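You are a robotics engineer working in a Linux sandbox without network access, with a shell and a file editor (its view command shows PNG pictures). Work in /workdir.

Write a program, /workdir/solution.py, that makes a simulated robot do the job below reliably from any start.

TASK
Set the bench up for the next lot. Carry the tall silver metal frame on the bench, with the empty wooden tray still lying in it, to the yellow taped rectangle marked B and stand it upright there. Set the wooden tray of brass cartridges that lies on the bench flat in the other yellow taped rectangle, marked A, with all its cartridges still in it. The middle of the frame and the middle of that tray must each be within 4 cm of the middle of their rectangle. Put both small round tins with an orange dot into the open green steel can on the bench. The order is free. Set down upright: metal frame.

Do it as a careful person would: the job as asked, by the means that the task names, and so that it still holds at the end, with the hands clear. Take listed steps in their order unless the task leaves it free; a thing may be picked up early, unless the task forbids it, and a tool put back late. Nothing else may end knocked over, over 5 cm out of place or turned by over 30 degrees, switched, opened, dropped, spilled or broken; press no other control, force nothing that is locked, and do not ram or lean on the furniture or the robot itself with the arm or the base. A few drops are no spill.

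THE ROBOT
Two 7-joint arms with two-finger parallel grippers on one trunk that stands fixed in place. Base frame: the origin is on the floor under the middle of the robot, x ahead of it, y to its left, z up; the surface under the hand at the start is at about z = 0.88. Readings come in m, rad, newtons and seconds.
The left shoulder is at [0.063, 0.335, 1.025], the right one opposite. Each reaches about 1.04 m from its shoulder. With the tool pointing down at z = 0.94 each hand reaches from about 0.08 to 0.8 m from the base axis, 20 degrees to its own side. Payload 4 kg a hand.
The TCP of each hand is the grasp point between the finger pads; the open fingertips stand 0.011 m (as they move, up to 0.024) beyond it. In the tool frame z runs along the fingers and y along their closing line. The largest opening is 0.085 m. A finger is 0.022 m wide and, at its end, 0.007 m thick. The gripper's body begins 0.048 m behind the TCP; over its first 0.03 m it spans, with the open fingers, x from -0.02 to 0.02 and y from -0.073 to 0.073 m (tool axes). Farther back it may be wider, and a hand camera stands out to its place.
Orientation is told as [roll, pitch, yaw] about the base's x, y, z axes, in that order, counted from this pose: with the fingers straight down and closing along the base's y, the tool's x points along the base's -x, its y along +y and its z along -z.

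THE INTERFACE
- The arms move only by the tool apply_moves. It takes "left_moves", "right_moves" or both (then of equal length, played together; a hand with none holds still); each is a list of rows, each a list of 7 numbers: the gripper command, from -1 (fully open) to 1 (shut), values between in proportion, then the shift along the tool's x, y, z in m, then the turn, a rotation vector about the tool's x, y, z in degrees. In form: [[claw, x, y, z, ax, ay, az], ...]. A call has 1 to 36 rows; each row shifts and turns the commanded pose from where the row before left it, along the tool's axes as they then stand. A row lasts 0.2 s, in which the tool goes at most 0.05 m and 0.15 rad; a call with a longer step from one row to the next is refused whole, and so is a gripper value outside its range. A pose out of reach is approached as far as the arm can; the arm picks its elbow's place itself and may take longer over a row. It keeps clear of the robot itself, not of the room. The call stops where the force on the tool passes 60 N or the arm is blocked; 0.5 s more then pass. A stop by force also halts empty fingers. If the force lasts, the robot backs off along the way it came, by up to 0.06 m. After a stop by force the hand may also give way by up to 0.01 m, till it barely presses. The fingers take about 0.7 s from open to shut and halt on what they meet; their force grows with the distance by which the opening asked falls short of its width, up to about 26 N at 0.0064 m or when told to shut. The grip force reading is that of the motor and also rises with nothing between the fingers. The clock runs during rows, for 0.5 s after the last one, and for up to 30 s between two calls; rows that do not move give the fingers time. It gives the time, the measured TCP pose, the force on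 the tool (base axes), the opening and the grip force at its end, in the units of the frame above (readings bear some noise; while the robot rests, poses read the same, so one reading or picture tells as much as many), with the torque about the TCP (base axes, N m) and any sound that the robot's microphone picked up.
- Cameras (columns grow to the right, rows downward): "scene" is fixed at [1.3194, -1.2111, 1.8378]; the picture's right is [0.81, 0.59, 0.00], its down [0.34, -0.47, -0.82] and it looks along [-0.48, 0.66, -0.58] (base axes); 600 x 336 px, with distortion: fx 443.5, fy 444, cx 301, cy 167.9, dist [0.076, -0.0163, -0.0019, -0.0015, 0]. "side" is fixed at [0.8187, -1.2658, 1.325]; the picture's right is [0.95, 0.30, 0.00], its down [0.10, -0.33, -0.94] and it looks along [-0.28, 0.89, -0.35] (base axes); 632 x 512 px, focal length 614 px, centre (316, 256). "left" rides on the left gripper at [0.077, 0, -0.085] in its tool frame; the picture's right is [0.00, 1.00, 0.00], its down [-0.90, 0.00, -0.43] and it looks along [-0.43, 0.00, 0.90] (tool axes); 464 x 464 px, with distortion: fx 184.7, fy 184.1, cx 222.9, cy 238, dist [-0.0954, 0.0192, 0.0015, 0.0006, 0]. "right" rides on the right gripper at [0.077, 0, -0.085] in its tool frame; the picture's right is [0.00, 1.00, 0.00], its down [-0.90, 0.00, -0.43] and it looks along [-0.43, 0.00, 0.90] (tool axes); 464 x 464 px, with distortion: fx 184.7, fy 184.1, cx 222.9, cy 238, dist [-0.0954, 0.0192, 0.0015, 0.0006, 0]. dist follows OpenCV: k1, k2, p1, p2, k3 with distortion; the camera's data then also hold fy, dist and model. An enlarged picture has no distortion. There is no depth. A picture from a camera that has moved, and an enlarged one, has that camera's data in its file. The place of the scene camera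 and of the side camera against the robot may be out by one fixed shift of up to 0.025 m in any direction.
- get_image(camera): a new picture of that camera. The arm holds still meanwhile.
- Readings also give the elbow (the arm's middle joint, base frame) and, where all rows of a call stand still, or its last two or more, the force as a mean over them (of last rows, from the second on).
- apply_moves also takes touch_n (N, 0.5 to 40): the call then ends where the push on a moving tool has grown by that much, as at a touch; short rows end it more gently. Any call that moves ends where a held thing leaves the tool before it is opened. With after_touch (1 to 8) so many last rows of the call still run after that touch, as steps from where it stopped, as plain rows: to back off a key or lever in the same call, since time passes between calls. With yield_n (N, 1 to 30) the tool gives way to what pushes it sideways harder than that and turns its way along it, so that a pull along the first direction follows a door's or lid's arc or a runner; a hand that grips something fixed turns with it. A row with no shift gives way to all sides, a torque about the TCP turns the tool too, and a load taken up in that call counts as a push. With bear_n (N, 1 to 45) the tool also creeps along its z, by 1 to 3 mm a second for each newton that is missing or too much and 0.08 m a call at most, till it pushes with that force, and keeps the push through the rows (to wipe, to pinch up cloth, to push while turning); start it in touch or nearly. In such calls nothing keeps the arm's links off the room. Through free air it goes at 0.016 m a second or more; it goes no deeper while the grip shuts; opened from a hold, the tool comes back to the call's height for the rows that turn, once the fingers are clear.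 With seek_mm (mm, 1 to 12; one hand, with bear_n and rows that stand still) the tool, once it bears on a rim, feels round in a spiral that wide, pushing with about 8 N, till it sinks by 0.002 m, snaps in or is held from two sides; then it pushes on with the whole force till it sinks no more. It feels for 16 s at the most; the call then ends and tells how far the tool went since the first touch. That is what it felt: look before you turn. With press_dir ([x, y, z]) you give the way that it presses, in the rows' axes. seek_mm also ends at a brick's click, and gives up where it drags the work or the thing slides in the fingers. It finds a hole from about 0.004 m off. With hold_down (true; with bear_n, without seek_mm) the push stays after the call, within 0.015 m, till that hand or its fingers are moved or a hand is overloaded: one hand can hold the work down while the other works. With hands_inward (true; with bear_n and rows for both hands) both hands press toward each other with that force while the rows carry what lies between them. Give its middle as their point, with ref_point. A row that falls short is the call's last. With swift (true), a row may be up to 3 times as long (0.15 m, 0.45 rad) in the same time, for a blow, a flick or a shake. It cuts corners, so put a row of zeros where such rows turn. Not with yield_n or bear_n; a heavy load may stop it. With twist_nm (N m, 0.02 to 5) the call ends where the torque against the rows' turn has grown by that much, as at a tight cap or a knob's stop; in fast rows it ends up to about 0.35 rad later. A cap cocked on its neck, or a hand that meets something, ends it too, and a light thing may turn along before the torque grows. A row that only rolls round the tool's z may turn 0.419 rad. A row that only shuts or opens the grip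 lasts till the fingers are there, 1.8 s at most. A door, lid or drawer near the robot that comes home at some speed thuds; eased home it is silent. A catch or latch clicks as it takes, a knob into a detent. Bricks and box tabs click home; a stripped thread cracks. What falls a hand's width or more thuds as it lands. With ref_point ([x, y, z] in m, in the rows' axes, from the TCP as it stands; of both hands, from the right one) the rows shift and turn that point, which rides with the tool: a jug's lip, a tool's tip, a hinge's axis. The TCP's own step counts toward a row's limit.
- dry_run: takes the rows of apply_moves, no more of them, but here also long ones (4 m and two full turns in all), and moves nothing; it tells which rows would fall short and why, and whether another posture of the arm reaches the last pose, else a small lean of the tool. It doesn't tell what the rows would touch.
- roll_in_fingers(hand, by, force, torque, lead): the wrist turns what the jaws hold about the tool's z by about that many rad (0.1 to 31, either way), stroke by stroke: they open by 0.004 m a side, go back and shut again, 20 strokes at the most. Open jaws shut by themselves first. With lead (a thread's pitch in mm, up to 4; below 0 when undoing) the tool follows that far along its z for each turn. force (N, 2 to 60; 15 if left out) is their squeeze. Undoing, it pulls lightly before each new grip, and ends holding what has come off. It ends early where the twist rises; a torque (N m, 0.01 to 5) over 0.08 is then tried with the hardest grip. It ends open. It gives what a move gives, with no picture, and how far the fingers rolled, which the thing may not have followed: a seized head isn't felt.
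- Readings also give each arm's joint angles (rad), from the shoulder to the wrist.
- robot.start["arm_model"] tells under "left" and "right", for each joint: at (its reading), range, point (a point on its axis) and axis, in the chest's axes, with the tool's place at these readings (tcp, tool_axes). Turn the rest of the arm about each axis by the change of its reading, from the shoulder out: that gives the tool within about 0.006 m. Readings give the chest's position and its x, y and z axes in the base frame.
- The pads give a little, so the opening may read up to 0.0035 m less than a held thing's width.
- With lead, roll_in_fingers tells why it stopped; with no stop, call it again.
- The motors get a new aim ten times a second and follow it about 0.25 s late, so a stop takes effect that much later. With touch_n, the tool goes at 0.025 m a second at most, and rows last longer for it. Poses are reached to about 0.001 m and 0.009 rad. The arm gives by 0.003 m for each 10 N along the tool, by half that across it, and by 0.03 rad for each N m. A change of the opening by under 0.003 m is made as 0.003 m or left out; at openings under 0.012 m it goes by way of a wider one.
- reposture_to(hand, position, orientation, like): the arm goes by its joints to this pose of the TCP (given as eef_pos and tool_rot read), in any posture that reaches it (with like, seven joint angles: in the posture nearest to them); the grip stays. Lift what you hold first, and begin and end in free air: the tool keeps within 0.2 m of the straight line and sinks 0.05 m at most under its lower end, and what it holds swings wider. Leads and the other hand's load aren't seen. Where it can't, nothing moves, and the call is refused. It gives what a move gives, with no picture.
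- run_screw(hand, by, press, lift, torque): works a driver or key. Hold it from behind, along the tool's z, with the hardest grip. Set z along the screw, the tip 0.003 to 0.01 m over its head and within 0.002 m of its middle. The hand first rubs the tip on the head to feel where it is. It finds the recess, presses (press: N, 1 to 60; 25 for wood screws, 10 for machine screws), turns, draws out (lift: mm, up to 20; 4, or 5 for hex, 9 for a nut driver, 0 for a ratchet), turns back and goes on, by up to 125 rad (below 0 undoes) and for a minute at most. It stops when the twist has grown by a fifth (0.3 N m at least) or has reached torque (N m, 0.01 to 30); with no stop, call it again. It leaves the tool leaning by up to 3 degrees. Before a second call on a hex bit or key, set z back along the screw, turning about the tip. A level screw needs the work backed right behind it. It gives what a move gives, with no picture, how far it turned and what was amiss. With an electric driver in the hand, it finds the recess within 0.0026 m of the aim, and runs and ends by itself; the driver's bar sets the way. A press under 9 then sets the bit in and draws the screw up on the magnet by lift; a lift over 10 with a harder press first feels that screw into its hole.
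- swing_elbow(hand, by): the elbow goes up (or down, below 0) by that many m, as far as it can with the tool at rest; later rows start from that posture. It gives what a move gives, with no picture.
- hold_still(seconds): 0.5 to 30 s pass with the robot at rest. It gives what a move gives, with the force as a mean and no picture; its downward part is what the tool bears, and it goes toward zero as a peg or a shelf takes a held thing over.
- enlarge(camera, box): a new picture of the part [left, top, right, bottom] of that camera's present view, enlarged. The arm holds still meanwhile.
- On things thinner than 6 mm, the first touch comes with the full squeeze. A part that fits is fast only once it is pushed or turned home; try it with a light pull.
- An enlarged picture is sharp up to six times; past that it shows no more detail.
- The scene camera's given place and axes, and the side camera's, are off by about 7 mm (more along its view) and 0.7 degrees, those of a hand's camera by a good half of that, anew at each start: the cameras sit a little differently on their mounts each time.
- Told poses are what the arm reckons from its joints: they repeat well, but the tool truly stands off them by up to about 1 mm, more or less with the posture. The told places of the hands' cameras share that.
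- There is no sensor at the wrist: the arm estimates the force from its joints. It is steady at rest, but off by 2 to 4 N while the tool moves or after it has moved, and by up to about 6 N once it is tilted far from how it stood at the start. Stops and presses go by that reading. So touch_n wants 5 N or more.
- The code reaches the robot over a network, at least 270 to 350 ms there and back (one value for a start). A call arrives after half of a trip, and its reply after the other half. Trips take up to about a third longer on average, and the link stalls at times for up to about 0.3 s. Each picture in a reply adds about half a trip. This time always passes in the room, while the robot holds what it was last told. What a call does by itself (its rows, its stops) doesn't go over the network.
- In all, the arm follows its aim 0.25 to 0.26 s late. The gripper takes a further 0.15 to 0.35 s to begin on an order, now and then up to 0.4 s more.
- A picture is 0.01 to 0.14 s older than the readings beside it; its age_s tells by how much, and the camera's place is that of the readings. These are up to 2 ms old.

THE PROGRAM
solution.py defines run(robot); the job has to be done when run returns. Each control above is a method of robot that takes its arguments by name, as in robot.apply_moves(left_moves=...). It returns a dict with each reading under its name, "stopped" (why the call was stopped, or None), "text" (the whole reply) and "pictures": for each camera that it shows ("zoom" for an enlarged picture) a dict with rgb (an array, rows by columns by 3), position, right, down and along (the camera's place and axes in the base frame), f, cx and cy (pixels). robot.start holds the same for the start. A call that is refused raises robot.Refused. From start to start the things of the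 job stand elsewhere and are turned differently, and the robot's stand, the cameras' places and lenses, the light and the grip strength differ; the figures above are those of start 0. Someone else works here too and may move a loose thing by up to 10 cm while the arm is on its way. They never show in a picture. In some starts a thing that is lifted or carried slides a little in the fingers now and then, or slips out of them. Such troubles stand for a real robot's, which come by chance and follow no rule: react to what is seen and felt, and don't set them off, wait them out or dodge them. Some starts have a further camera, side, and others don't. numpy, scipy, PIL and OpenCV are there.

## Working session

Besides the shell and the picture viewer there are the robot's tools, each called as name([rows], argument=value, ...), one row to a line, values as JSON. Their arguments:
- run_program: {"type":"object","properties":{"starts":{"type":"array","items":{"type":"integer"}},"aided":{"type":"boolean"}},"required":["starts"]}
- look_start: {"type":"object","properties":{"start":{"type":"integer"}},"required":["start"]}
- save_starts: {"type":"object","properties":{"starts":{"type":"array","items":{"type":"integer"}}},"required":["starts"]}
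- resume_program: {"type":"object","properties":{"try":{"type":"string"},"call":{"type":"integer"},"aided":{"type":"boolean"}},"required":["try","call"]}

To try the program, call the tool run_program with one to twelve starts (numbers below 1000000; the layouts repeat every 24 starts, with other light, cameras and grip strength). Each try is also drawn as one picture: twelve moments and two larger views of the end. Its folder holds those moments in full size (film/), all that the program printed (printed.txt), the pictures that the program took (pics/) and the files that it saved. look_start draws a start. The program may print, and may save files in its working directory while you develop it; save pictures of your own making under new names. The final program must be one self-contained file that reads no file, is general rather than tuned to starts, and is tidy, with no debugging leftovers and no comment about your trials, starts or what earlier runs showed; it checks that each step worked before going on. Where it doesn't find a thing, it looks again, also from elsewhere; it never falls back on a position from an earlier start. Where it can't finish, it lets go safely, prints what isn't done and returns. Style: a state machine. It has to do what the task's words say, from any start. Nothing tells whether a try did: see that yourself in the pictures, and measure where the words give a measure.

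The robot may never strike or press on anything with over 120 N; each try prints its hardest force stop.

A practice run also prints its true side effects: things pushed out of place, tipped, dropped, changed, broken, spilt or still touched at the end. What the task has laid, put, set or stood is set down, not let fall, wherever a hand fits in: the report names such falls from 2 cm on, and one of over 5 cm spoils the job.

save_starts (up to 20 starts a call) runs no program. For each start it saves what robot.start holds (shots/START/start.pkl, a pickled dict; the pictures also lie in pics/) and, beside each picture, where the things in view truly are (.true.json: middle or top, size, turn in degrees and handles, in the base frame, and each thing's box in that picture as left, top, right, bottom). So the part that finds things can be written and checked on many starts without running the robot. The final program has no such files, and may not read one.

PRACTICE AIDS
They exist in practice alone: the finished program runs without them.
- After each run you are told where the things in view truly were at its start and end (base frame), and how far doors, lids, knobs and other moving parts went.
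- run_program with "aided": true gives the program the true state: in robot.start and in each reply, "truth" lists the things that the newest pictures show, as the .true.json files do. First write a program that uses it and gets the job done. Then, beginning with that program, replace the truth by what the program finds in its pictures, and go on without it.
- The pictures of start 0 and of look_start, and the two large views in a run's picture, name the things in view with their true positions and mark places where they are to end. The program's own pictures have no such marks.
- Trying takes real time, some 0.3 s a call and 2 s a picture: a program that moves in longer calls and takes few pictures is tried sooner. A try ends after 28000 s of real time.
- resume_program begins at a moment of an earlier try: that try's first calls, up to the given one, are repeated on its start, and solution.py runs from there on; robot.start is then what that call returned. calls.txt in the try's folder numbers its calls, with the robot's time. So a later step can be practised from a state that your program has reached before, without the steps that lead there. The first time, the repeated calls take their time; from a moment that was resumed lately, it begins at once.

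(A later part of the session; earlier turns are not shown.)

```bash
cd /workdir; cat src/20_arm.py src/25_handling.py
```

```text
# ---------------------------------------------------------------------------------------- kinematics

class Arm:
    """Kinematics of one arm. Postures are rows of seven joint angles, handled in batches."""

    LIMIT_MARGIN = 0.08

    def __init__(self, start, name):
        model = start["arm_model"][name]
        chest = pose(start["chest position"], np.transpose(start["chest axes"]))
        self.rest = np.array(model["at"])
        self.low, self.high = np.transpose(model["range"]) + [[self.LIMIT_MARGIN], [-self.LIMIT_MARGIN]]
        self.points = apply(chest, [*model["point"], model["tcp"]])
        self.axes = unit(model["axis"] @ chest[:3, :3].T)
        self.tool_axes = rotation_of(vector_of(chest[:3, :3] @ np.transpose(model["tool_axes"])))
        self.cross = np.array([np.cross(np.eye(3), axis) for axis in self.axes])

    def chain(self, postures):
        """Joint points (the TCP last), joint axes and tool poses."""
        angles = (np.reshape(postures, (-1, 7)) - self.rest)[..., None, None]
        turns = np.eye(3) + np.sin(angles) * self.cross + (1 - np.cos(angles)) * (self.cross @ self.cross)
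        points, axes, total = [np.tile(self.points[0], (len(angles), 1))], [], np.eye(3)
        for joint in range(7):
            total = total @ turns[:, joint]
            axes.append(total @ self.axes[joint])
            points.append(points[-1] + total @ (self.points[joint + 1] - self.points[joint]))
        return np.stack(points, 1), np.stack(axes, 1), pose(points[-1], total @ self.tool_axes)

    def tool(self, postures):
        return self.chain(postures)[2].reshape(np.shape(postures)[:-1] + (4, 4))

    def jacobian(self, postures):
        points, axes, tools = self.chain(postures)
        columns = np.concatenate([np.cross(axes, points[:, 7:] - points[:, :7]), 0.3 * axes], 2)
        return np.swapaxes(columns, 1, 2), tools

    def step(self, postures, targets, damping=1e-6):
        """The least joint motion toward the target poses, and how far off the tool was before it."""
        jacobian, tools = self.jacobian(postures)
        swing = vector_of(targets[..., :3, :3] @ np.swapaxes(tools[:, :3, :3], 1, 2))
        error = np.concatenate([targets[..., :3, 3] - tools[:, :3, 3], 0.3 * swing], 1)
        transposed = np.swapaxes(jacobian, 1, 2)
        change = (transposed @ np.linalg.solve(jacobian @ transposed + damping * np.eye(6), error[..., None]))[..., 0]
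        change *= np.minimum(1, 0.6 / (np.abs(change).max(1, keepdims=True) + 1e-9))
        return postures + change, np.linalg.norm(error, axis=1)

    def solve(self, targets, tries, near):
        """Postures for the target poses, `tries` for each, and which of them reach their pose."""
        spread = np.array([1.0, 0.9, 1.9, 0.8, 2.9, 1.8, 2.9])
        postures = [0, 0.5, 0, 1.3, 0, 0, 0] + spread * np.random.default_rng(0).uniform(-1, 1, (len(targets), tries, 7))
        postures[:, 0] = near
        postures, targets = postures.reshape(-1, 7), np.repeat(targets, tries, 0)
        for damping in [1e-3] * 14 + [1e-5] * 6:
            postures, error = self.step(postures, targets, damping)
            postures[:, ::2] = wrap(postures[:, ::2])
            postures[:, 1::2] = np.clip(postures[:, 1::2], self.low[1::2], self.high[1::2])
        return postures, (error < 1e-3) & (np.abs(postures[:, 0]) < 2.0) & (self.slack(postures) >= 0)

    def track(self, postures, paths):
        """The postures that the arm takes along tool paths, and which paths it can follow to their end."""
        course, follows = [], np.ones(len(postures), bool)
        for targets in np.swapaxes(paths, 0, 1):
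            before = postures
            for _ in range(3):
                postures, error = self.step(postures, targets)
            follows &= (error < 2e-3) & (self.slack(postures) >= 0) & (np.abs(postures - before).max(1) < 0.5)
            course.append(postures)
        return np.stack(course, 1), follows

    def slack(self, postures):
        """How far the joints are from their nearest limit."""
        return np.minimum(postures - self.low, self.high - postures).min(-1)

    def spheres(self, postures, hand):
        """Middles and radii of spheres that fill the arm, followed by those of `hand`."""
        points, axes, tools = self.chain(postures)
        shoulder, elbow, wrist = points[:, 1], points[:, 3], points[:, 5]
        links = [(shoulder + t * (elbow - shoulder), 0.052) for t in np.linspace(0.4, 1, 5)]
        links += [(elbow + t * (wrist - elbow), max(0.038, 0.05 - 0.02 * t)) for t in np.linspace(0.1, 0.9, 9)]
        links += [(elbow + side * 0.028 * axes[:, 3], 0.056) for side in SIDES]
        links += [(wrist + side * 0.02 * axes[:, 5], 0.042) for side in SIDES]
        middles = np.concatenate([np.stack([middle for middle, _ in links], 1), apply(tools, hand[:, :3])], 1)
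        return middles, np.concatenate([[radius for _, radius in links], hand[:, 3]])

    def clearance(self, postures, hand, obstacles):
        middles, radii = self.spheres(postures, hand)
        return (distances(middles, obstacles).min(2) - radii).min(1).reshape(np.shape(postures)[:-1])

    def as_obstacles(self, posture):
        points, _, (tool,) = self.chain(posture)
        shoulder, elbow, wrist = points[0, 1::2][:3]
        return [capsule(shoulder, elbow, 0.085), capsule(elbow, wrist, 0.08),
                capsule(wrist, apply(tool, [[0.01, 0, -0.05]])[0], 0.11)]

    def route(self, start, goal, hand, obstacles, allowed=None):
        """Postures to pass through, joined by straight joint moves that keep clear of the obstacles."""
        ends = np.array([start, goal])
        room_at_ends = self.clearance(ends, hand, obstacles) - 0.002

        def free(a, b):
            leg = np.linspace(a, b, 2 + int(np.abs(b - a).max() / 0.025))
            wanted = (room_at_ends + 0.04 * np.linalg.norm(leg[:, None] - ends, axis=2)).min(1)
            if allowed and not allowed(self.tool(leg)[:, :3, 3]).all():
                return False
            return (self.clearance(leg, hand, obstacles) >= np.minimum(wanted, 0.035)).all()

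        def branch(tree, target, reach):
            way = min(tree, key=lambda known: np.linalg.norm(known[-1] - target))
            offset = target - way[-1]
            tip = way[-1] + offset * min(1, reach / (np.linalg.norm(offset) + 1e-9))
            return way + [tip] if free(way[-1], tip) else None

        def straightened(way):
            way, kept, at = polyline(way, 3), [way[0]], 0
            while at < len(way) - 1:
                at = next((k for k in range(len(way) - 1, at + 1, -1) if free(way[at], way[k])), at + 1)
                kept.append(way[at])
            return kept

        if free(start, goal):
            return [start, goal]
        random, trees = np.random.default_rng(0), ([[start]], [[goal]])
        for attempt in range(3000):
            side = attempt % 2
            sample = start + random.random() * (goal - start) + random.normal(0, 0.7, 7)
            grown = branch(trees[side], np.clip(sample, self.low, self.high), random.uniform(0.2, 1.0))
            if grown:
                trees[side].append(grown)
                met = branch(trees[1 - side], grown[-1], np.inf)
                if met:
                    way = met + grown[-2::-1] if side else grown + met[-2::-1]
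                    return straightened(straightened(way)[::-1])[::-1]
        return None


def minimise(residuals, guesses, steps):
    """Levenberg-Marquardt on a batch of guesses; returns them with their costs, the best first."""
    guesses = np.array(guesses, float)
    count, size = guesses.shape
    damping = np.full(count, 10.0)
    for _ in range(steps):
        probes = guesses[:, None] + np.vstack([np.zeros(size), 2e-4 * np.eye(size)])
        values = residuals(probes.reshape(-1, size)).reshape(count, size + 1, -1)
        slopes = (values[:, 1:] - values[:, :1]) / 2e-4
        normal = slopes @ np.swapaxes(slopes, 1, 2) + damping[:, None, None] * np.eye(size)
        trials = guesses - np.linalg.solve(normal, slopes @ values[:, 0, :, None])[..., 0]
        costs, trial_costs = (values[:, 0] ** 2).sum(1), (residuals(trials) ** 2).sum(1)
        better = trial_costs < costs
        guesses[better], costs[better] = trials[better], trial_costs[better]
        damping = np.clip(damping * np.where(better, 0.4, 4), 1e-3, 1e7)
    order = np.argsort(costs)
    return guesses[order], costs[order]


# ------------------------------------------------------------------------------------------ planning

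# A way to move a thing: take it by `grip` (the tool's pose in the thing's axes) and lead it via a place to a goal.
Option = namedtuple("Option", "grip via goal cost")
Plan = namedtuple("Plan", "cost hand option posture")
Style = namedtuple("Style", "name model opening standoff lift")

TIN_PICK = Style("tin", TIN, 0.072, 0.11, 0.0)
FRAME_TURN = Style("frame from above", FRAME, OPEN, 0.08, 0.025)
FRAME_CARRY = Style("frame from the side", FRAME, OPEN, 0.11, 0.028)
TRAY_SLIDE = Style("tray", TRAY, 0.026, 0.1, 0.0)


def course(start, option, steps=10):
    """The places that a thing passes through, turning the shorter way on each leg."""
    corners = np.array([start, option.via, option.goal], float)
    corners[:, 2] = np.unwrap(corners[:, 2])
    return polyline(corners, steps)


def plan_handling(hand, style, start, options, obstacles, loose=()):
    """The options that this hand can carry out, as plans, the best first.

    `obstacles` must be kept clear of; the thing may pass over what is `loose`, but had better not.
    """
    arm, fingers = hand.arm, hand_spheres(style.opening)
    body = fingers[fingers[:, 2] < -0.04]
    things = np.array([on_bench(course(start, option), style.lift) for option in options])
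    still = np.ones((1, 4, 1, 1))
    things = np.concatenate([on_bench(start) * still.repeat(len(options), 0), things,
                             on_bench([option.goal for option in options])[:, None] * still], 1)
    backoff = np.concatenate([np.linspace(1, 0, 4), np.zeros(things.shape[1] - 8), np.linspace(0, 1, 4)])
    paths = drawn_back(things @ np.array([option.grip for option in options])[:, None], style.standoff * backoff)
    costs = np.array([option.cost for option in options], float)

    if style is not TIN_PICK:
        outline = apply(things[:, 4:-4], outline_points(style.model))
        solid = [box for box in obstacles if box.half.max() < 0.85]
        room = distances(outline, solid).min((1, 2, 3))
        costs += np.where(room > 0.012, 0.02 / np.maximum(room, 0.012), np.inf)
        if len(loose):
            touches = distances(outline - [0, 0, style.lift], loose).min((2, 3)) < 0.012
            costs += np.where(touches[:, 2:].any(1), 2 if style.lift else np.inf, 0)
            costs[touches[:, -1]] = np.inf

    tries, chosen = 10, np.flatnonzero(np.isfinite(costs))
    if not len(chosen):
        return []
    postures, reached = arm.solve(paths[chosen, 0], tries, hand.posture)
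    postures, chosen = postures[reached], np.repeat(chosen, tries)[reached]
    if not len(chosen):
        return []
    ways, follows = arm.track(postures, paths[chosen])
    ways, chosen = ways[follows], chosen[follows]
    costs = costs[chosen] + 0.15 / (arm.slack(ways).min(1) + 0.1) + 0.08 * np.abs(ways[:, 0] - hand.posture).sum(1)

    plans = []
    for k in np.argsort(costs):
        if len(plans) >= 30:
            break
        room = arm.clearance(ways[k], fingers, [*obstacles, *loose]).min()
        middles, radii = arm.spheres(ways[k], body)
        own_room = (distances(apply(np.linalg.inv(things[chosen[k]]), middles), style.model).min(2) - radii).min()
        if room > 0.004 and own_room > 0.004:
            plans.append(Plan(costs[k] + 0.03 / min(room, 0.05), hand, options[chosen[k]], ways[k, 0]))
    return sorted(plans, key=lambda plan: plan.cost)


def tin_options(tin):
    """Jaws round the tin, their tips just over the bench: upright, or leaning where there is no room."""
    options = []
    for spin, lean in product(np.radians(np.arange(0, 360, 15)), np.radians([0, 18])):
        tips = tool_pose([0, 0, 0.003 + 0.011 * np.sin(lean)], heading(spin, lean - np.pi / 2), heading(spin))
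        options.append(Option(drawn_back(tips, fingertip_reach(2 * TIN_RADIUS)), tin, tin, 5 * lean))
    return options


def frame_carry_options(spot):
    """A level hand over and under the block: it reaches far, and leaves the frame square with the rectangle."""
    options = []
    for side, camera, skew, (back, aside) in product(SIDES, SIDES, (0, -0.2, 0.2), ((0.2, 0.02), (0.27, 0.1), (0.1, 0.07))):
        grip = drawn_back(tool_pose([0, 0, BLOCK_HEIGHT], [0, side, 0], np.array([camera, 0, 0])), 0.004)
        goal = np.array([spot[0], spot[1], spot[2] + skew - side * np.pi / 2])
        options.append(Option(grip, goal - [back, aside, 0], goal, 6 * abs(skew)))
    return options


def frame_turn_options(start, spot):
    """A hand from above, to stand the frame where a level hand can take it."""
    options = []
    stands = [start[:2], *product((spot[0] - 0.3, spot[0] - 0.24), spot[1] - np.array([0.04, 0.15, 0.26]))]
    for stand, yaw, camera, lean in product(stands, np.radians([40, 65, 90, 115, 140]), SIDES, (0.15, 0.5)):
        pads = tool_pose([0, 0, BLOCK_HEIGHT + 0.002], [camera * np.sin(lean), 0, -np.cos(lean)], np.array([camera, 0, 0]))
        goal = np.array([*stand, start[2] + wrap(yaw - start[2], np.pi)])
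        effort = 3 * apart(start, goal) + 0.3 * abs(goal[2] - start[2]) + 0.5 * abs(yaw - np.pi / 2)
        options.append(Option(drawn_back(pads, 0.004), (start + goal) / 2, goal, effort))
    return options


def tray_options(start, spot):
    """A pinch on the middle of the wall at the tray's -x, where the gap between two bullets admits a finger."""
    options = []
    for side, camera, lean, skew, detour in product(SIDES, SIDES, np.radians([-30, -15, 0, 15, 30]), (0, 0.2),
                                                    ((0, 0), (0.06, -0.12), (-0.1, 0))):
        tips = tool_pose([TRAY_WALL / 2 - TRAY_HALF[0], 0, 0.0085 + 0.011 * abs(np.sin(lean))],
                         [0, np.sin(lean), -np.cos(lean)], np.array([0, camera, 0]))
        goal = np.array([spot[0], spot[1], spot[2] + skew + side * np.pi / 2])
        swing = wrap(goal[2] - start[2])
        via = [*((start[:2] + goal[:2]) / 2 + detour), start[2] + swing / 2]
        effort = abs(lean) + 0.7 * abs(swing) + 6 * skew + 3 * np.hypot(*detour)
        options.append(Option(drawn_back(tips, fingertip_reach(0)), np.array(via), goal, effort))
    return options
```

```bash
cd /workdir; cat src/30_plan.py src/40_view.py src/50_find.py
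```

```text
class CanEntry:
    """The way of a hand down into the can, with the most room to the walls and the lid."""

    HEIGHTS = BENCH + np.array([0.235, 0.155, 0.085])       # of the tin at the corners of the way
    RELEASE_WIDTH = 0.061

    def __init__(self, arm, can, tin_in_tool, obstacles, tins_inside):
        self.arm, self.can, self.tin_in_tool = arm, can, tin_in_tool
        self.hand = np.vstack([hand_spheres(self.RELEASE_WIDTH), tin_spheres(tin_in_tool)])
        self.walls = placed(CAN_WALLS, can)
        self.around = placed([CAN_LID, *CAN_LID_FITTINGS], can) + obstacles
        self.floor = placed([span((-0.3, 0.3), (-0.3, 0.3), (-0.2, CAN_FLOOR))], can)
        self.floor += [Box(on_bench(tin), np.array([0.012, 0.012, 0]), 0.018) for tin in tins_inside]

    def tin_at(self, postures):
        return (self.arm.tool(postures) @ self.tin_in_tool)[..., :3, 3]

    def gaps(self, postures):
        """The distances of every sphere from the walls, from what stands around and from the floor."""
        middles, radii = self.arm.spheres(postures, self.hand)
        return [(distances(middles, boxes).min(2) - radii).reshape(postures.shape[:-1] + (-1,))
                for boxes in (self.walls, self.around, self.floor)]

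    def strain(self, postures):
        """Residuals that grow as anything comes close or a joint nears its limit."""
        walls, around, floor = self.gaps(postures)
        nearness = -np.concatenate([walls / 0.005, around / 0.008, (floor - 0.001) / 0.0015], -1)
        beyond = np.maximum(self.arm.low - postures, postures - self.arm.high) + 0.1
        terms = [np.exp(np.minimum(nearness, 0)) + np.maximum(nearness, 0), 10 * np.maximum(beyond, 0)]
        return np.concatenate(terms, -1).reshape(len(postures), -1)

    def drop(self, postures):
        """How far the tin's middle sinks when it is let go."""
        return self.tin_at(postures)[..., 2] - (BENCH + CAN_FLOOR + TIN_HEIGHT / 2)

    def end_residuals(self, postures):
        inside = apply(np.linalg.inv(on_bench(self.can)), self.tin_at(postures))
        drop = self.drop(postures)
        return np.column_stack([self.strain(postures), 20 * drop, 80 * np.maximum(drop - 0.014, 0),
                                500 * np.maximum(drop - 0.034, 0),
                                200 * np.maximum(np.abs(inside[:, :2]) - [0.12, 0.05], 0)])

    def way_residuals(self, ways):
        corners = ways.reshape(len(ways), 4, 7)
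        legs = np.diff(corners, axis=1)
        between = corners[:, :-1, None] + np.array([0, 1 / 3, 2 / 3])[:, None] * legs[:, :, None]
        idle = np.linalg.svd(self.arm.jacobian(corners[:, :-1] + legs / 2)[0])[2][:, 6].reshape(legs.shape)
        swivel = idle * (idle * legs).sum(2, keepdims=True)         # rows of tool moves cannot swing the elbow
        return np.column_stack([self.end_residuals(corners[:, -1]), 0.6 * self.strain(between),
                                100 * (self.tin_at(corners[:, :-1])[..., 2] - self.HEIGHTS),
                                0.8 * legs.reshape(len(ways), -1), 30 * swivel.reshape(len(ways), -1)])

    def search(self, near):
        """The four corner postures of the best way, from above the rim to the floor."""
        end = on_bench(self.can)[:3, 3] + [-0.03, 0, 0.04]
        targets = [tool_pose(end, [0.4, lean, -1], heading(spin))
                   for lean in (-0.3, 0.3) for spin in np.radians([-135, -45, 45, 135])]
        guesses, _ = self.arm.solve(np.array(targets), 5, near)
        guesses[:, :3] = [(-0.4 * side, 1.2, -1.5 * side) for side in np.resize((1, 1, 0, -1, -1), len(guesses))]
        for _ in range(15):
            guesses = self.arm.step(guesses, np.repeat(targets, 5, 0), 1e-3)[0]
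        guesses[:, ::2] = wrap(guesses[:, ::2])
        ends, costs = minimise(self.end_residuals, guesses, 50)
        ends = ends[np.argsort(costs + 0.02 * np.abs(ends - near).sum(1))[:6]]
        corners = [ends]
        for height in self.HEIGHTS[::-1]:
            tools = self.arm.tool(corners[0])
            rise = (height - self.tin_at(corners[0])[:, 2]) / np.maximum(-tools[:, 2, 2], 0.5)
            targets, postures = drawn_back(tools, rise), corners[0]
            for _ in range(5):
                postures = self.arm.step(postures, targets, 1e-3)[0]
            corners.insert(0, postures)
        return self.refine(np.stack(corners, 1))

    def refine(self, ways):
        return minimise(self.way_residuals, np.reshape(ways, (-1, 28)), 45)[0][0].reshape(4, 7)

    def room(self, way):
        """The least room on a way, to the walls and to what stands around."""
        walls, around, _ = self.gaps(polyline(way, 8))
        return float(walls.min()), float(around.min())


# ------------------------------------------------------------------------------------------ pictures

CAMERA_MOUNT = pose([0.077, 0, -0.085]) @ turn("y", np.radians(-25.5)) @ turn("z", np.pi / 2)
Edges = namedtuple("Edges", "points directions")


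def blurred(image, sigma):
    return cv2.GaussianBlur(image, (0, 0), sigma) if sigma else image


class View:
    """A picture from a hand camera, which can be read at points in the room."""

    def __init__(self, picture, mount_error, opening, white=None, holding=False):
        self.rgb = picture["rgb"].astype(np.float32) + 4
        self.pose = pose(picture["position"], np.stack([picture[k] for k in ("right", "down", "along")], 1)) @ mount_error
        self.focal = np.array([picture["f"], picture.get("fy", picture["f"])], np.float32)
        self.centre = np.array([picture["cx"], picture["cy"]], np.float32)
        self.lens = np.array(picture.get("dist", np.zeros(5)), np.float32)
        self.opening, self.holding, self.layers = opening, holding, {}
        self.white = self.bench_colour() if white is None else white

    def rays(self, points):
        """Sideways and downward slopes of the rays to the points; far off the picture for points behind."""
        local = (points - self.pose[:3, 3]).astype(np.float32) @ self.pose[:3, :3].astype(np.float32)
        depth = np.maximum(local[..., 2], 1e-3)
        return np.clip(local[..., 0] / depth, -3, 3), np.clip(local[..., 1] / depth, -3, 3)

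    def project(self, points):
        x, y = self.rays(points)
        k1, k2, p1, p2, k3 = self.lens
        r = x * x + y * y
        scale = 1 + r * (k1 + r * (k2 + r * k3))
        return (self.centre[0] + self.focal[0] * (x * scale + 2 * p1 * x * y + p2 * (r + 2 * x * x)),
                self.centre[1] + self.focal[1] * (y * scale + p1 * (r + 2 * y * y) + 2 * p2 * x * y))

    def shows(self, points, boxes=()):
        """Which points are in the picture and hidden neither by the gripper nor by the boxes."""
        (u, v), (x, y) = self.project(points), self.rays(points)
        seen = (u > 2) & (u < self.rgb.shape[1] - 3) & (v > 2) & (v < self.rgb.shape[0] - 3)
        aside = np.abs(x) - self.opening / 0.236
        between_fingers = (aside < -0.1) & (y < 0.55) & (not self.holding)
        seen &= between_fingers | (y < np.clip(1.2 * (aside - 0.13), 0, 0.3) + (-0.12 if self.holding else 0.06))
        for box in boxes:
            inverse = np.linalg.inv(box.pose)
            eye = apply(inverse, [self.pose[:3, 3]])[0]
            sight, half = apply(inverse, points) - eye + 1e-9, np.maximum(box.half + box.radius - 0.001, 1e-4)
            crossings = np.sort([(-half - eye) / sight, (half - eye) / sight], axis=0)
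            seen &= np.maximum(crossings[0].max(-1), 0) > np.minimum(crossings[1].min(-1), 1)
        return seen

    def read(self, image, points):
        """The image's values where the points show."""
        u, v = self.project(points)
        flat = [np.resize(c, (c.size // 1024 + 1, 1024)) for c in (u, v)]
        return cv2.remap(image, *flat, cv2.INTER_LINEAR).reshape((-1,) + image.shape[2:])[:u.size].reshape(u.shape + image.shape[2:])

    def bench_colour(self):
        points = bench_grid((0.45, 0.9), (-0.6, 0.6), 0.02, 0)
        colours = self.read(self.rgb, points)[self.shows(points)]
        return np.median(colours[colours.sum(1) >= np.percentile(colours.sum(1), 30)], axis=0)

    def layer(self, name, blur=0.0):
        """An image derived from the picture, its colours taken against those of the bench."""
        if (name, blur) not in self.layers:
            self.layers[name, blur] = blurred(self.layer(name), blur) if blur else self.derive(name)
        return self.layers[name, blur]

    def derive(self, name):
        colour = blurred(self.rgb / self.white, 0.7)
        red, green, blue = np.moveaxis(np.log(colour), 2, 0)
        light, warmth = colour.mean(2), red - blue
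        if name == "edges":         # strength times the cosine and sine of twice the edge's direction
            dx, dy = (cv2.Sobel(colour, -1, *order, scale=1 / 8) for order in ((1, 0), (0, 1)))
            tensor = np.dstack([(dx * dx - dy * dy).mean(2), 2 * (dx * dy).mean(2)])
            slope = np.linalg.norm(tensor, axis=2) ** 0.5 + 1e-6
            return tensor / (slope * (slope + 0.03 * (blurred(light, 6) + 0.3)))[..., None]
        if name == "dark":
            return np.clip((0.55 - light) / 0.2, 0, 1) * (green - red > -0.08)
        if name == "wood":
            return np.clip((warmth - 0.2) / 0.2, 0, 1) * np.clip((green - blue - 0.08) / 0.1, 0, 1) * (light > 0.2)
        if name == "tape":
            return np.clip((green - blue - 0.08) / 0.25, 0, 1) * (red - green < 0.15) * (light > 0.6)
        return {"light": light, "warmth": warmth}[name]

    def edge_strength(self, edges, blur):
        """How well the picture shows an edge that runs the right way, from -1 to 1, at each edge point."""
        (u, v), (u_on, v_on) = self.project(edges.points), self.project(edges.points + 0.002 * edges.directions)
        du, dv = u_on - u, v_on - v
        field = self.read(self.layer("edges", blur), edges.points)
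        return (field[..., 0] * (dv * dv - du * du) - field[..., 1] * 2 * du * dv) / (du * du + dv * dv + 1e-9)

    def pixels_per_metre(self, point):
        return float(self.focal[0] / np.linalg.norm(point - self.pose[:3, 3]))


def bench_grid(xs, ys, step, height):
    x, y = np.meshgrid(np.arange(xs[0], xs[1] + 1e-9, step), np.arange(ys[0], ys[1] + 1e-9, step), indexing="ij")
    return np.stack([x, y, np.full_like(x, BENCH + height)], -1)


def lines(segments, spacing):
    """Edge points along straight segments."""
    points, directions = [], []
    for a, b in np.array(segments, float):
        count = max(2, round(np.linalg.norm(b - a) / spacing))
        points.append(a + np.outer((np.arange(count) + 0.5) / count, b - a))
        directions.append(np.tile(unit(b - a), (count, 1)))
    return Edges(np.concatenate(points), np.concatenate(directions))


def box_segments(*boxes):
    corners = np.array(list(product(SIDES, repeat=3)))
    pairs = [(a, b) for a in range(8) for b in range(a) if np.abs(corners[a] - corners[b]).sum() == 2]
    return [apply(box.pose, corners[list(pair)] * box.half) for box in boxes for pair in pairs]


def rectangle_segments(half_x, half_y, height):
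    corners = [(half_x * x, half_y * y, height) for x, y in ((1, 1), (-1, 1), (-1, -1), (1, -1), (1, 1))]
    return list(zip(corners[:-1], corners[1:]))


def moved(edges, matrices):
    return Edges(apply(matrices, edges.points), edges.directions @ np.swapaxes(matrices[..., :3, :3], -1, -2))


def grid_round(middle, reach, step):
    counts = np.round(np.divide(reach, np.maximum(step, 1e-9)))
    axes = [size * np.arange(-count, count + 1) for size, count in zip(step, counts)]
    return np.asarray(middle) + np.stack(np.meshgrid(*axes, indexing="ij"), -1).reshape(-1, len(axes))


def best_of(score, candidates):
    values = np.concatenate([score(candidates[k:k + 2000]) for k in range(0, len(candidates), 2000)])
    return candidates[np.argmax(values)], float(values.max())


def climb(score, start, step, halvings):
    """Go uphill on ever finer grids."""
    step, best, value = np.array(step, float), np.array(start, float), 0.0
    for _ in range(halvings):
        for _ in range(4):
            before, (best, value) = best, best_of(score, grid_round(best, 2 * step, step))
            if (np.abs(best - before) <= 1.5 * step).all():
                break
        step /= 2
    return best, value


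def find_mount_error(pictures):
    """How a hand camera truly sits, from where the open finger pads show in its pictures."""
    inner, outer, tip, root = OPEN / 2, OPEN / 2 + 0.0065, 0.011, -0.0265
    segments = [[(x, side * y, z) for x, y, z in ends] for side in SIDES for ends in (
        ((-0.011, inner, root), (-0.011, inner, tip)), ((0.011, inner, root), (0.011, inner, tip)),
        ((0.011, outer, root), (0.011, outer, tip)), ((-0.011, inner, tip), (0.011, inner, tip)),
        ((0.011, inner, tip), (0.011, outer, tip)), ((0.011, inner, root), (0.011, outer, root)))]
    pads = moved(lines(segments, 0.002), np.linalg.inv(CAMERA_MOUNT))
    views = [View(picture, np.eye(4), OPEN, picture["rgb"].mean((0, 1)).astype(np.float32)) for picture in pictures]
    for view in views:
        view.pose = np.eye(4)

    def error_of(values):
        return pose(values[..., :3]) @ turn("z", values[..., 3])

    def score(candidates, blur):
        edges = moved(pads, np.linalg.inv(error_of(candidates)))
        return sum(view.edge_strength(edges, blur).mean(-1) for view in views) / len(views)

    rough, _ = best_of(lambda c: score(c, 1.2), grid_round(np.zeros(4), (0.01, 0.01, 0.015, 0), (0.001, 0.001, 0.0015, 0)))
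    fine, quality = climb(lambda c: score(c, 0), rough, (0.0005, 0.0005, 0.001, 0.004), 3)
    return error_of(fine), quality


# ------------------------------------------------------------------------------------- finding things

Shape = namedtuple("Shape", "edges solid")
Sighting = namedtuple("Sighting", "place quality")

TRAY_SHAPE = Shape(lines(box_segments(*TRAY), 0.006), TRAY)
FRAME_SHAPE = Shape(lines(box_segments(FRAME_BLOCK, *FRAME_ENDS) * 2 + box_segments(FRAME_TRAY), 0.008), FRAME)
LID_OUTLINE = [((0.002, 0.081 * s, z), (0.302, 0.081 * s, z)) for s in SIDES for z in (-0.0065, 0.016)]
LID_OUTLINE += [((x, -0.081, -0.0065), (x, 0.081, -0.0065)) for x in (0.002, 0.302)]
LID_SHEETS = [span((0.002, 0.302), (-0.081, 0.081), (-0.0065, 0), LID_AXES),
              *(span((0.002, 0.302), (0.078 * s, 0.081 * s), (-0.0065, 0.016), LID_AXES) for s in SIDES)]
CAN_SHAPE = Shape(lines([*box_segments(CAN_BODY), *apply(LID_AXES, LID_OUTLINE)], 0.01), [CAN_BODY, *LID_SHEETS])
RING = np.array([heading(angle) for angle in np.arange(40) * np.pi / 20])
TIN_SHAPE = Shape(Edges(np.vstack([RING * 0.025, RING * 0.009]) + [0, 0, TIN_HEIGHT], np.cross(np.vstack([RING, RING]), [0, 0, 1])), [])

MAP_STEP = 0.005
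MAP = bench_grid((0.2, 1.1), (-0.85, 0.85), MAP_STEP, 0)[..., :2]


def bench_map(views, name, height, boxes=(), unseen=0.0):
    """A layer of each view, laid out on a level plane at this height over the bench."""
    points = np.dstack([MAP, np.full(MAP.shape[:2], BENCH + height)])
    return np.array([np.where(view.shows(points, boxes), view.read(view.layer(name), points), unseen) for view in views], np.float32)


def match_rectangle(field, half, yaws, hollow=None, surround=0.02):
    """Where a rectangle (or a band `hollow` wide along its edge) stands out most from what surrounds it."""
    x, y = np.meshgrid(*[np.arange(-42, 43) * MAP_STEP] * 2, indexing="ij")
    best = Sighting(None, -np.inf)
    for yaw in yaws:
        outside = np.maximum(np.abs(x * np.cos(yaw) + y * np.sin(yaw)) - half[0], np.abs(y * np.cos(yaw) - x * np.sin(yaw)) - half[1])
        on = (outside <= 0) & (outside >= -(hollow or 1))
        off = (outside < surround) & (outside > -(hollow or 1) - surround) & ~on
        response = cv2.filter2D(field, -1, on / on.sum() - off / off.sum(), borderType=cv2.BORDER_CONSTANT)
        cell = np.unravel_index(np.argmax(response), response.shape)
        if response[cell] > best.quality:
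            best = Sighting(np.array([*MAP[cell], yaw]), float(response[cell]))
    return best


def map_clear_of(boxes, margin):
    return distances(np.dstack([MAP, np.full(MAP.shape[:2], BENCH + 0.01)]), boxes).min(-1) > margin


def fit(shape, views, place, reach=0.02, swing=0.12, boxes=()):
    """The place near `place` at which the shape's edges match the pictures best."""
    def scorer(near, blur):
        seen = [view.shows(moved(shape.edges, on_bench(near)).points, [*placed(shape.solid, near), *boxes]) for view in views]
        parts = [(view, Edges(*(values[shown] for values in shape.edges))) for view, shown in zip(views, seen) if shown.any()]
        count = max(sum(shown.sum() for shown in seen), 0.15 * len(shape.edges.points))
        return lambda places: np.zeros(len(places)) + sum(
            view.edge_strength(moved(edges, on_bench(places)), round(blur * view.pixels_per_metre(on_bench(place)[:3, 3]), 1)).sum(-1)
            for view, edges in parts) / count

    yaw_step = 0.035 if swing else 0.0
    rough, _ = best_of(scorer(place, 0.004), grid_round(place, (reach, reach, swing), (0.004, 0.004, yaw_step)))
    fine, _ = climb(scorer(rough, 0.001), rough, (0.002, 0.002, yaw_step / 2), 2)
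    return Sighting(*climb(scorer(fine, 0), fine, (0.0008, 0.0008, yaw_step / 6), 3))


def find_spots(views):
    """The two taped rectangles, the left one first."""
    tape, spots = bench_map(views, "tape", 0).max(0), []
    for _ in range(2):
        spot = match_rectangle(tape, SPOT_HALF + TAPE_WIDTH, np.radians(np.arange(-9, 10, 1.5)), TAPE_WIDTH, 0.012)
        if spot.quality < 0.15:
            return None
        spots.append(spot.place)
        tape *= map_clear_of(placed([Box(np.eye(4), np.array([*SPOT_HALF, 1]))], spot.place), TAPE_WIDTH + 0.012)
    return sorted(spots, key=lambda spot: -spot[1])


def read_letter(view, spot):
    """The letter inside a rectangle, told by its holes: one in an A, two in a B."""
    inside = bench_grid(*(SPOT_HALF[:, None] - 0.013) * [-1, 1], 0.0007, -BENCH)
    light = view.read(view.layer("light"), apply(on_bench(spot), inside))
    ground = cv2.morphologyEx(blurred(light, 2), cv2.MORPH_CLOSE, np.ones((41, 41), np.uint8))
    contours, tree = cv2.findContours((light < 0.68 * ground).astype(np.uint8), cv2.RETR_CCOMP, cv2.CHAIN_APPROX_NONE)
    for index, contour in enumerate(contours):
        left, top, width, height = cv2.boundingRect(contour)
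        if tree[0, index, 3] >= 0 or not (28 < width < 56 and 34 < height < 60):
            continue
        holes = sum(parent == index and cv2.contourArea(other) > 25 for other, parent in zip(contours, tree[0, :, 3]))
        filled = cv2.contourArea(cv2.convexHull(contour)) / (width * height)
        letter = "A" if holes == 1 and filled < 0.7 else "B" if holes == 2 and filled > 0.8 else None
        if letter and ground[top:top + height, left:left + width].min() > 0.6:
            return letter
    return None


def find_tray(views):
    """The tray of cartridges: wood and brass, and the brass makes it far more striped than the empty tray."""
    wood = bench_map(views, "wood", 0.02)
    light = bench_map(views, "light", 0.02)
    stripes = np.array([np.clip(blurred(np.abs(image - blurred(image, 2)), 2) / 0.12, 0, 1) for image in light])
    field = (np.array([cv2.morphologyEx(image, cv2.MORPH_CLOSE, np.ones((3, 3))) for image in wood]) * stripes).max(0)
    rough = match_rectangle(field, TRAY_HALF, np.radians(np.arange(0, 180, 6)))
    return fit(TRAY_SHAPE, views, rough.place, 0.016), rough.quality


def find_frame(views, tray):
    """The frame, first roughly by the wood of the empty tray in it."""
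    wood = bench_map(views, "wood", 0.02).max(0) * (map_clear_of(placed(TRAY, tray), 0.015) if tray is not None else 1)
    rough = match_rectangle(wood, TRAY_HALF, np.radians(np.arange(0, 180, 6)))
    return fit(FRAME_SHAPE, views, rough.place, 0.032, 0.25), rough


def find_can(views, boxes):
    """The can, first roughly as the place at which its body and its lid look dark from everywhere."""
    dark = np.nanmin(bench_map(views, "dark", 0.09, boxes, unseen=1.0), axis=0)
    middles = MAP[::3, ::3][dark[::3, ::3] > 0.5]
    if not len(middles):
        return None
    inside = outline_points([box._replace(half=np.maximum(box.half - 0.012, 0)) for box in (CAN_BODY, CAN_LID)])

    def darkness(places):
        points = apply(on_bench(places), inside)
        return sum(np.where(view.shows(points, boxes), view.read(view.layer("dark", 1.5), points), 0.75).mean(-1) for view in views)

    yaws = [end + skew for end in (0, np.pi) for skew in np.radians(np.arange(-42, 43, 6))]
    rough, q = best_of(darkness, np.array([(*middle, yaw) for middle in middles for yaw in yaws]))
    return fit(CAN_SHAPE, views, rough, 0.036, 0.14, boxes), Sighting(rough,q), 0


def tin_candidates(views, boxes, near=None, reach=0.0):
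    """Places with a warm dot in a grey disc of a tin's size, the likeliest first."""
    step = 0.002
    points = (bench_grid((0.25, 1.1), (-0.75, 0.9), step, TIN_HEIGHT) if near is None else
              bench_grid(near[0] + np.array([-1, 1]) * (reach + 0.04), near[1] + np.array([-1, 1]) * (reach + 0.04), step, TIN_HEIGHT))
    offsets = np.stack(np.meshgrid(*[np.arange(-12, 13) * step] * 2, indexing="ij"), -1)
    radius, sector = np.linalg.norm(offsets, axis=2), (np.arctan2(offsets[..., 1], offsets[..., 0]) // (np.pi / 3)) % 6

    def mean_over(image, mask):
        return cv2.filter2D(image, -1, mask / mask.sum())

    response = np.zeros(points.shape[:2], np.float32)
    for view in views:
        warmth = view.read(view.layer("warmth"), points)
        round_it = np.array([mean_over(warmth, (radius > 0.015) & (radius < 0.023) & (sector == k)) for k in range(6)])
        contrast = mean_over(warmth, radius < 0.007) - round_it.max(0) - np.maximum(round_it.mean(0) - 0.08, 0)
        response = np.maximum(response, contrast * view.shows(points, boxes))
    peaks = (response == cv2.dilate(response, np.ones((19, 19)))) & (response > 0.025)
    found = [Sighting(np.array([*points[cell][:2], 0]), float(response[cell])) for cell in zip(*np.nonzero(peaks))]
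    return sorted(found, key=lambda sighting: -sighting.quality)
```

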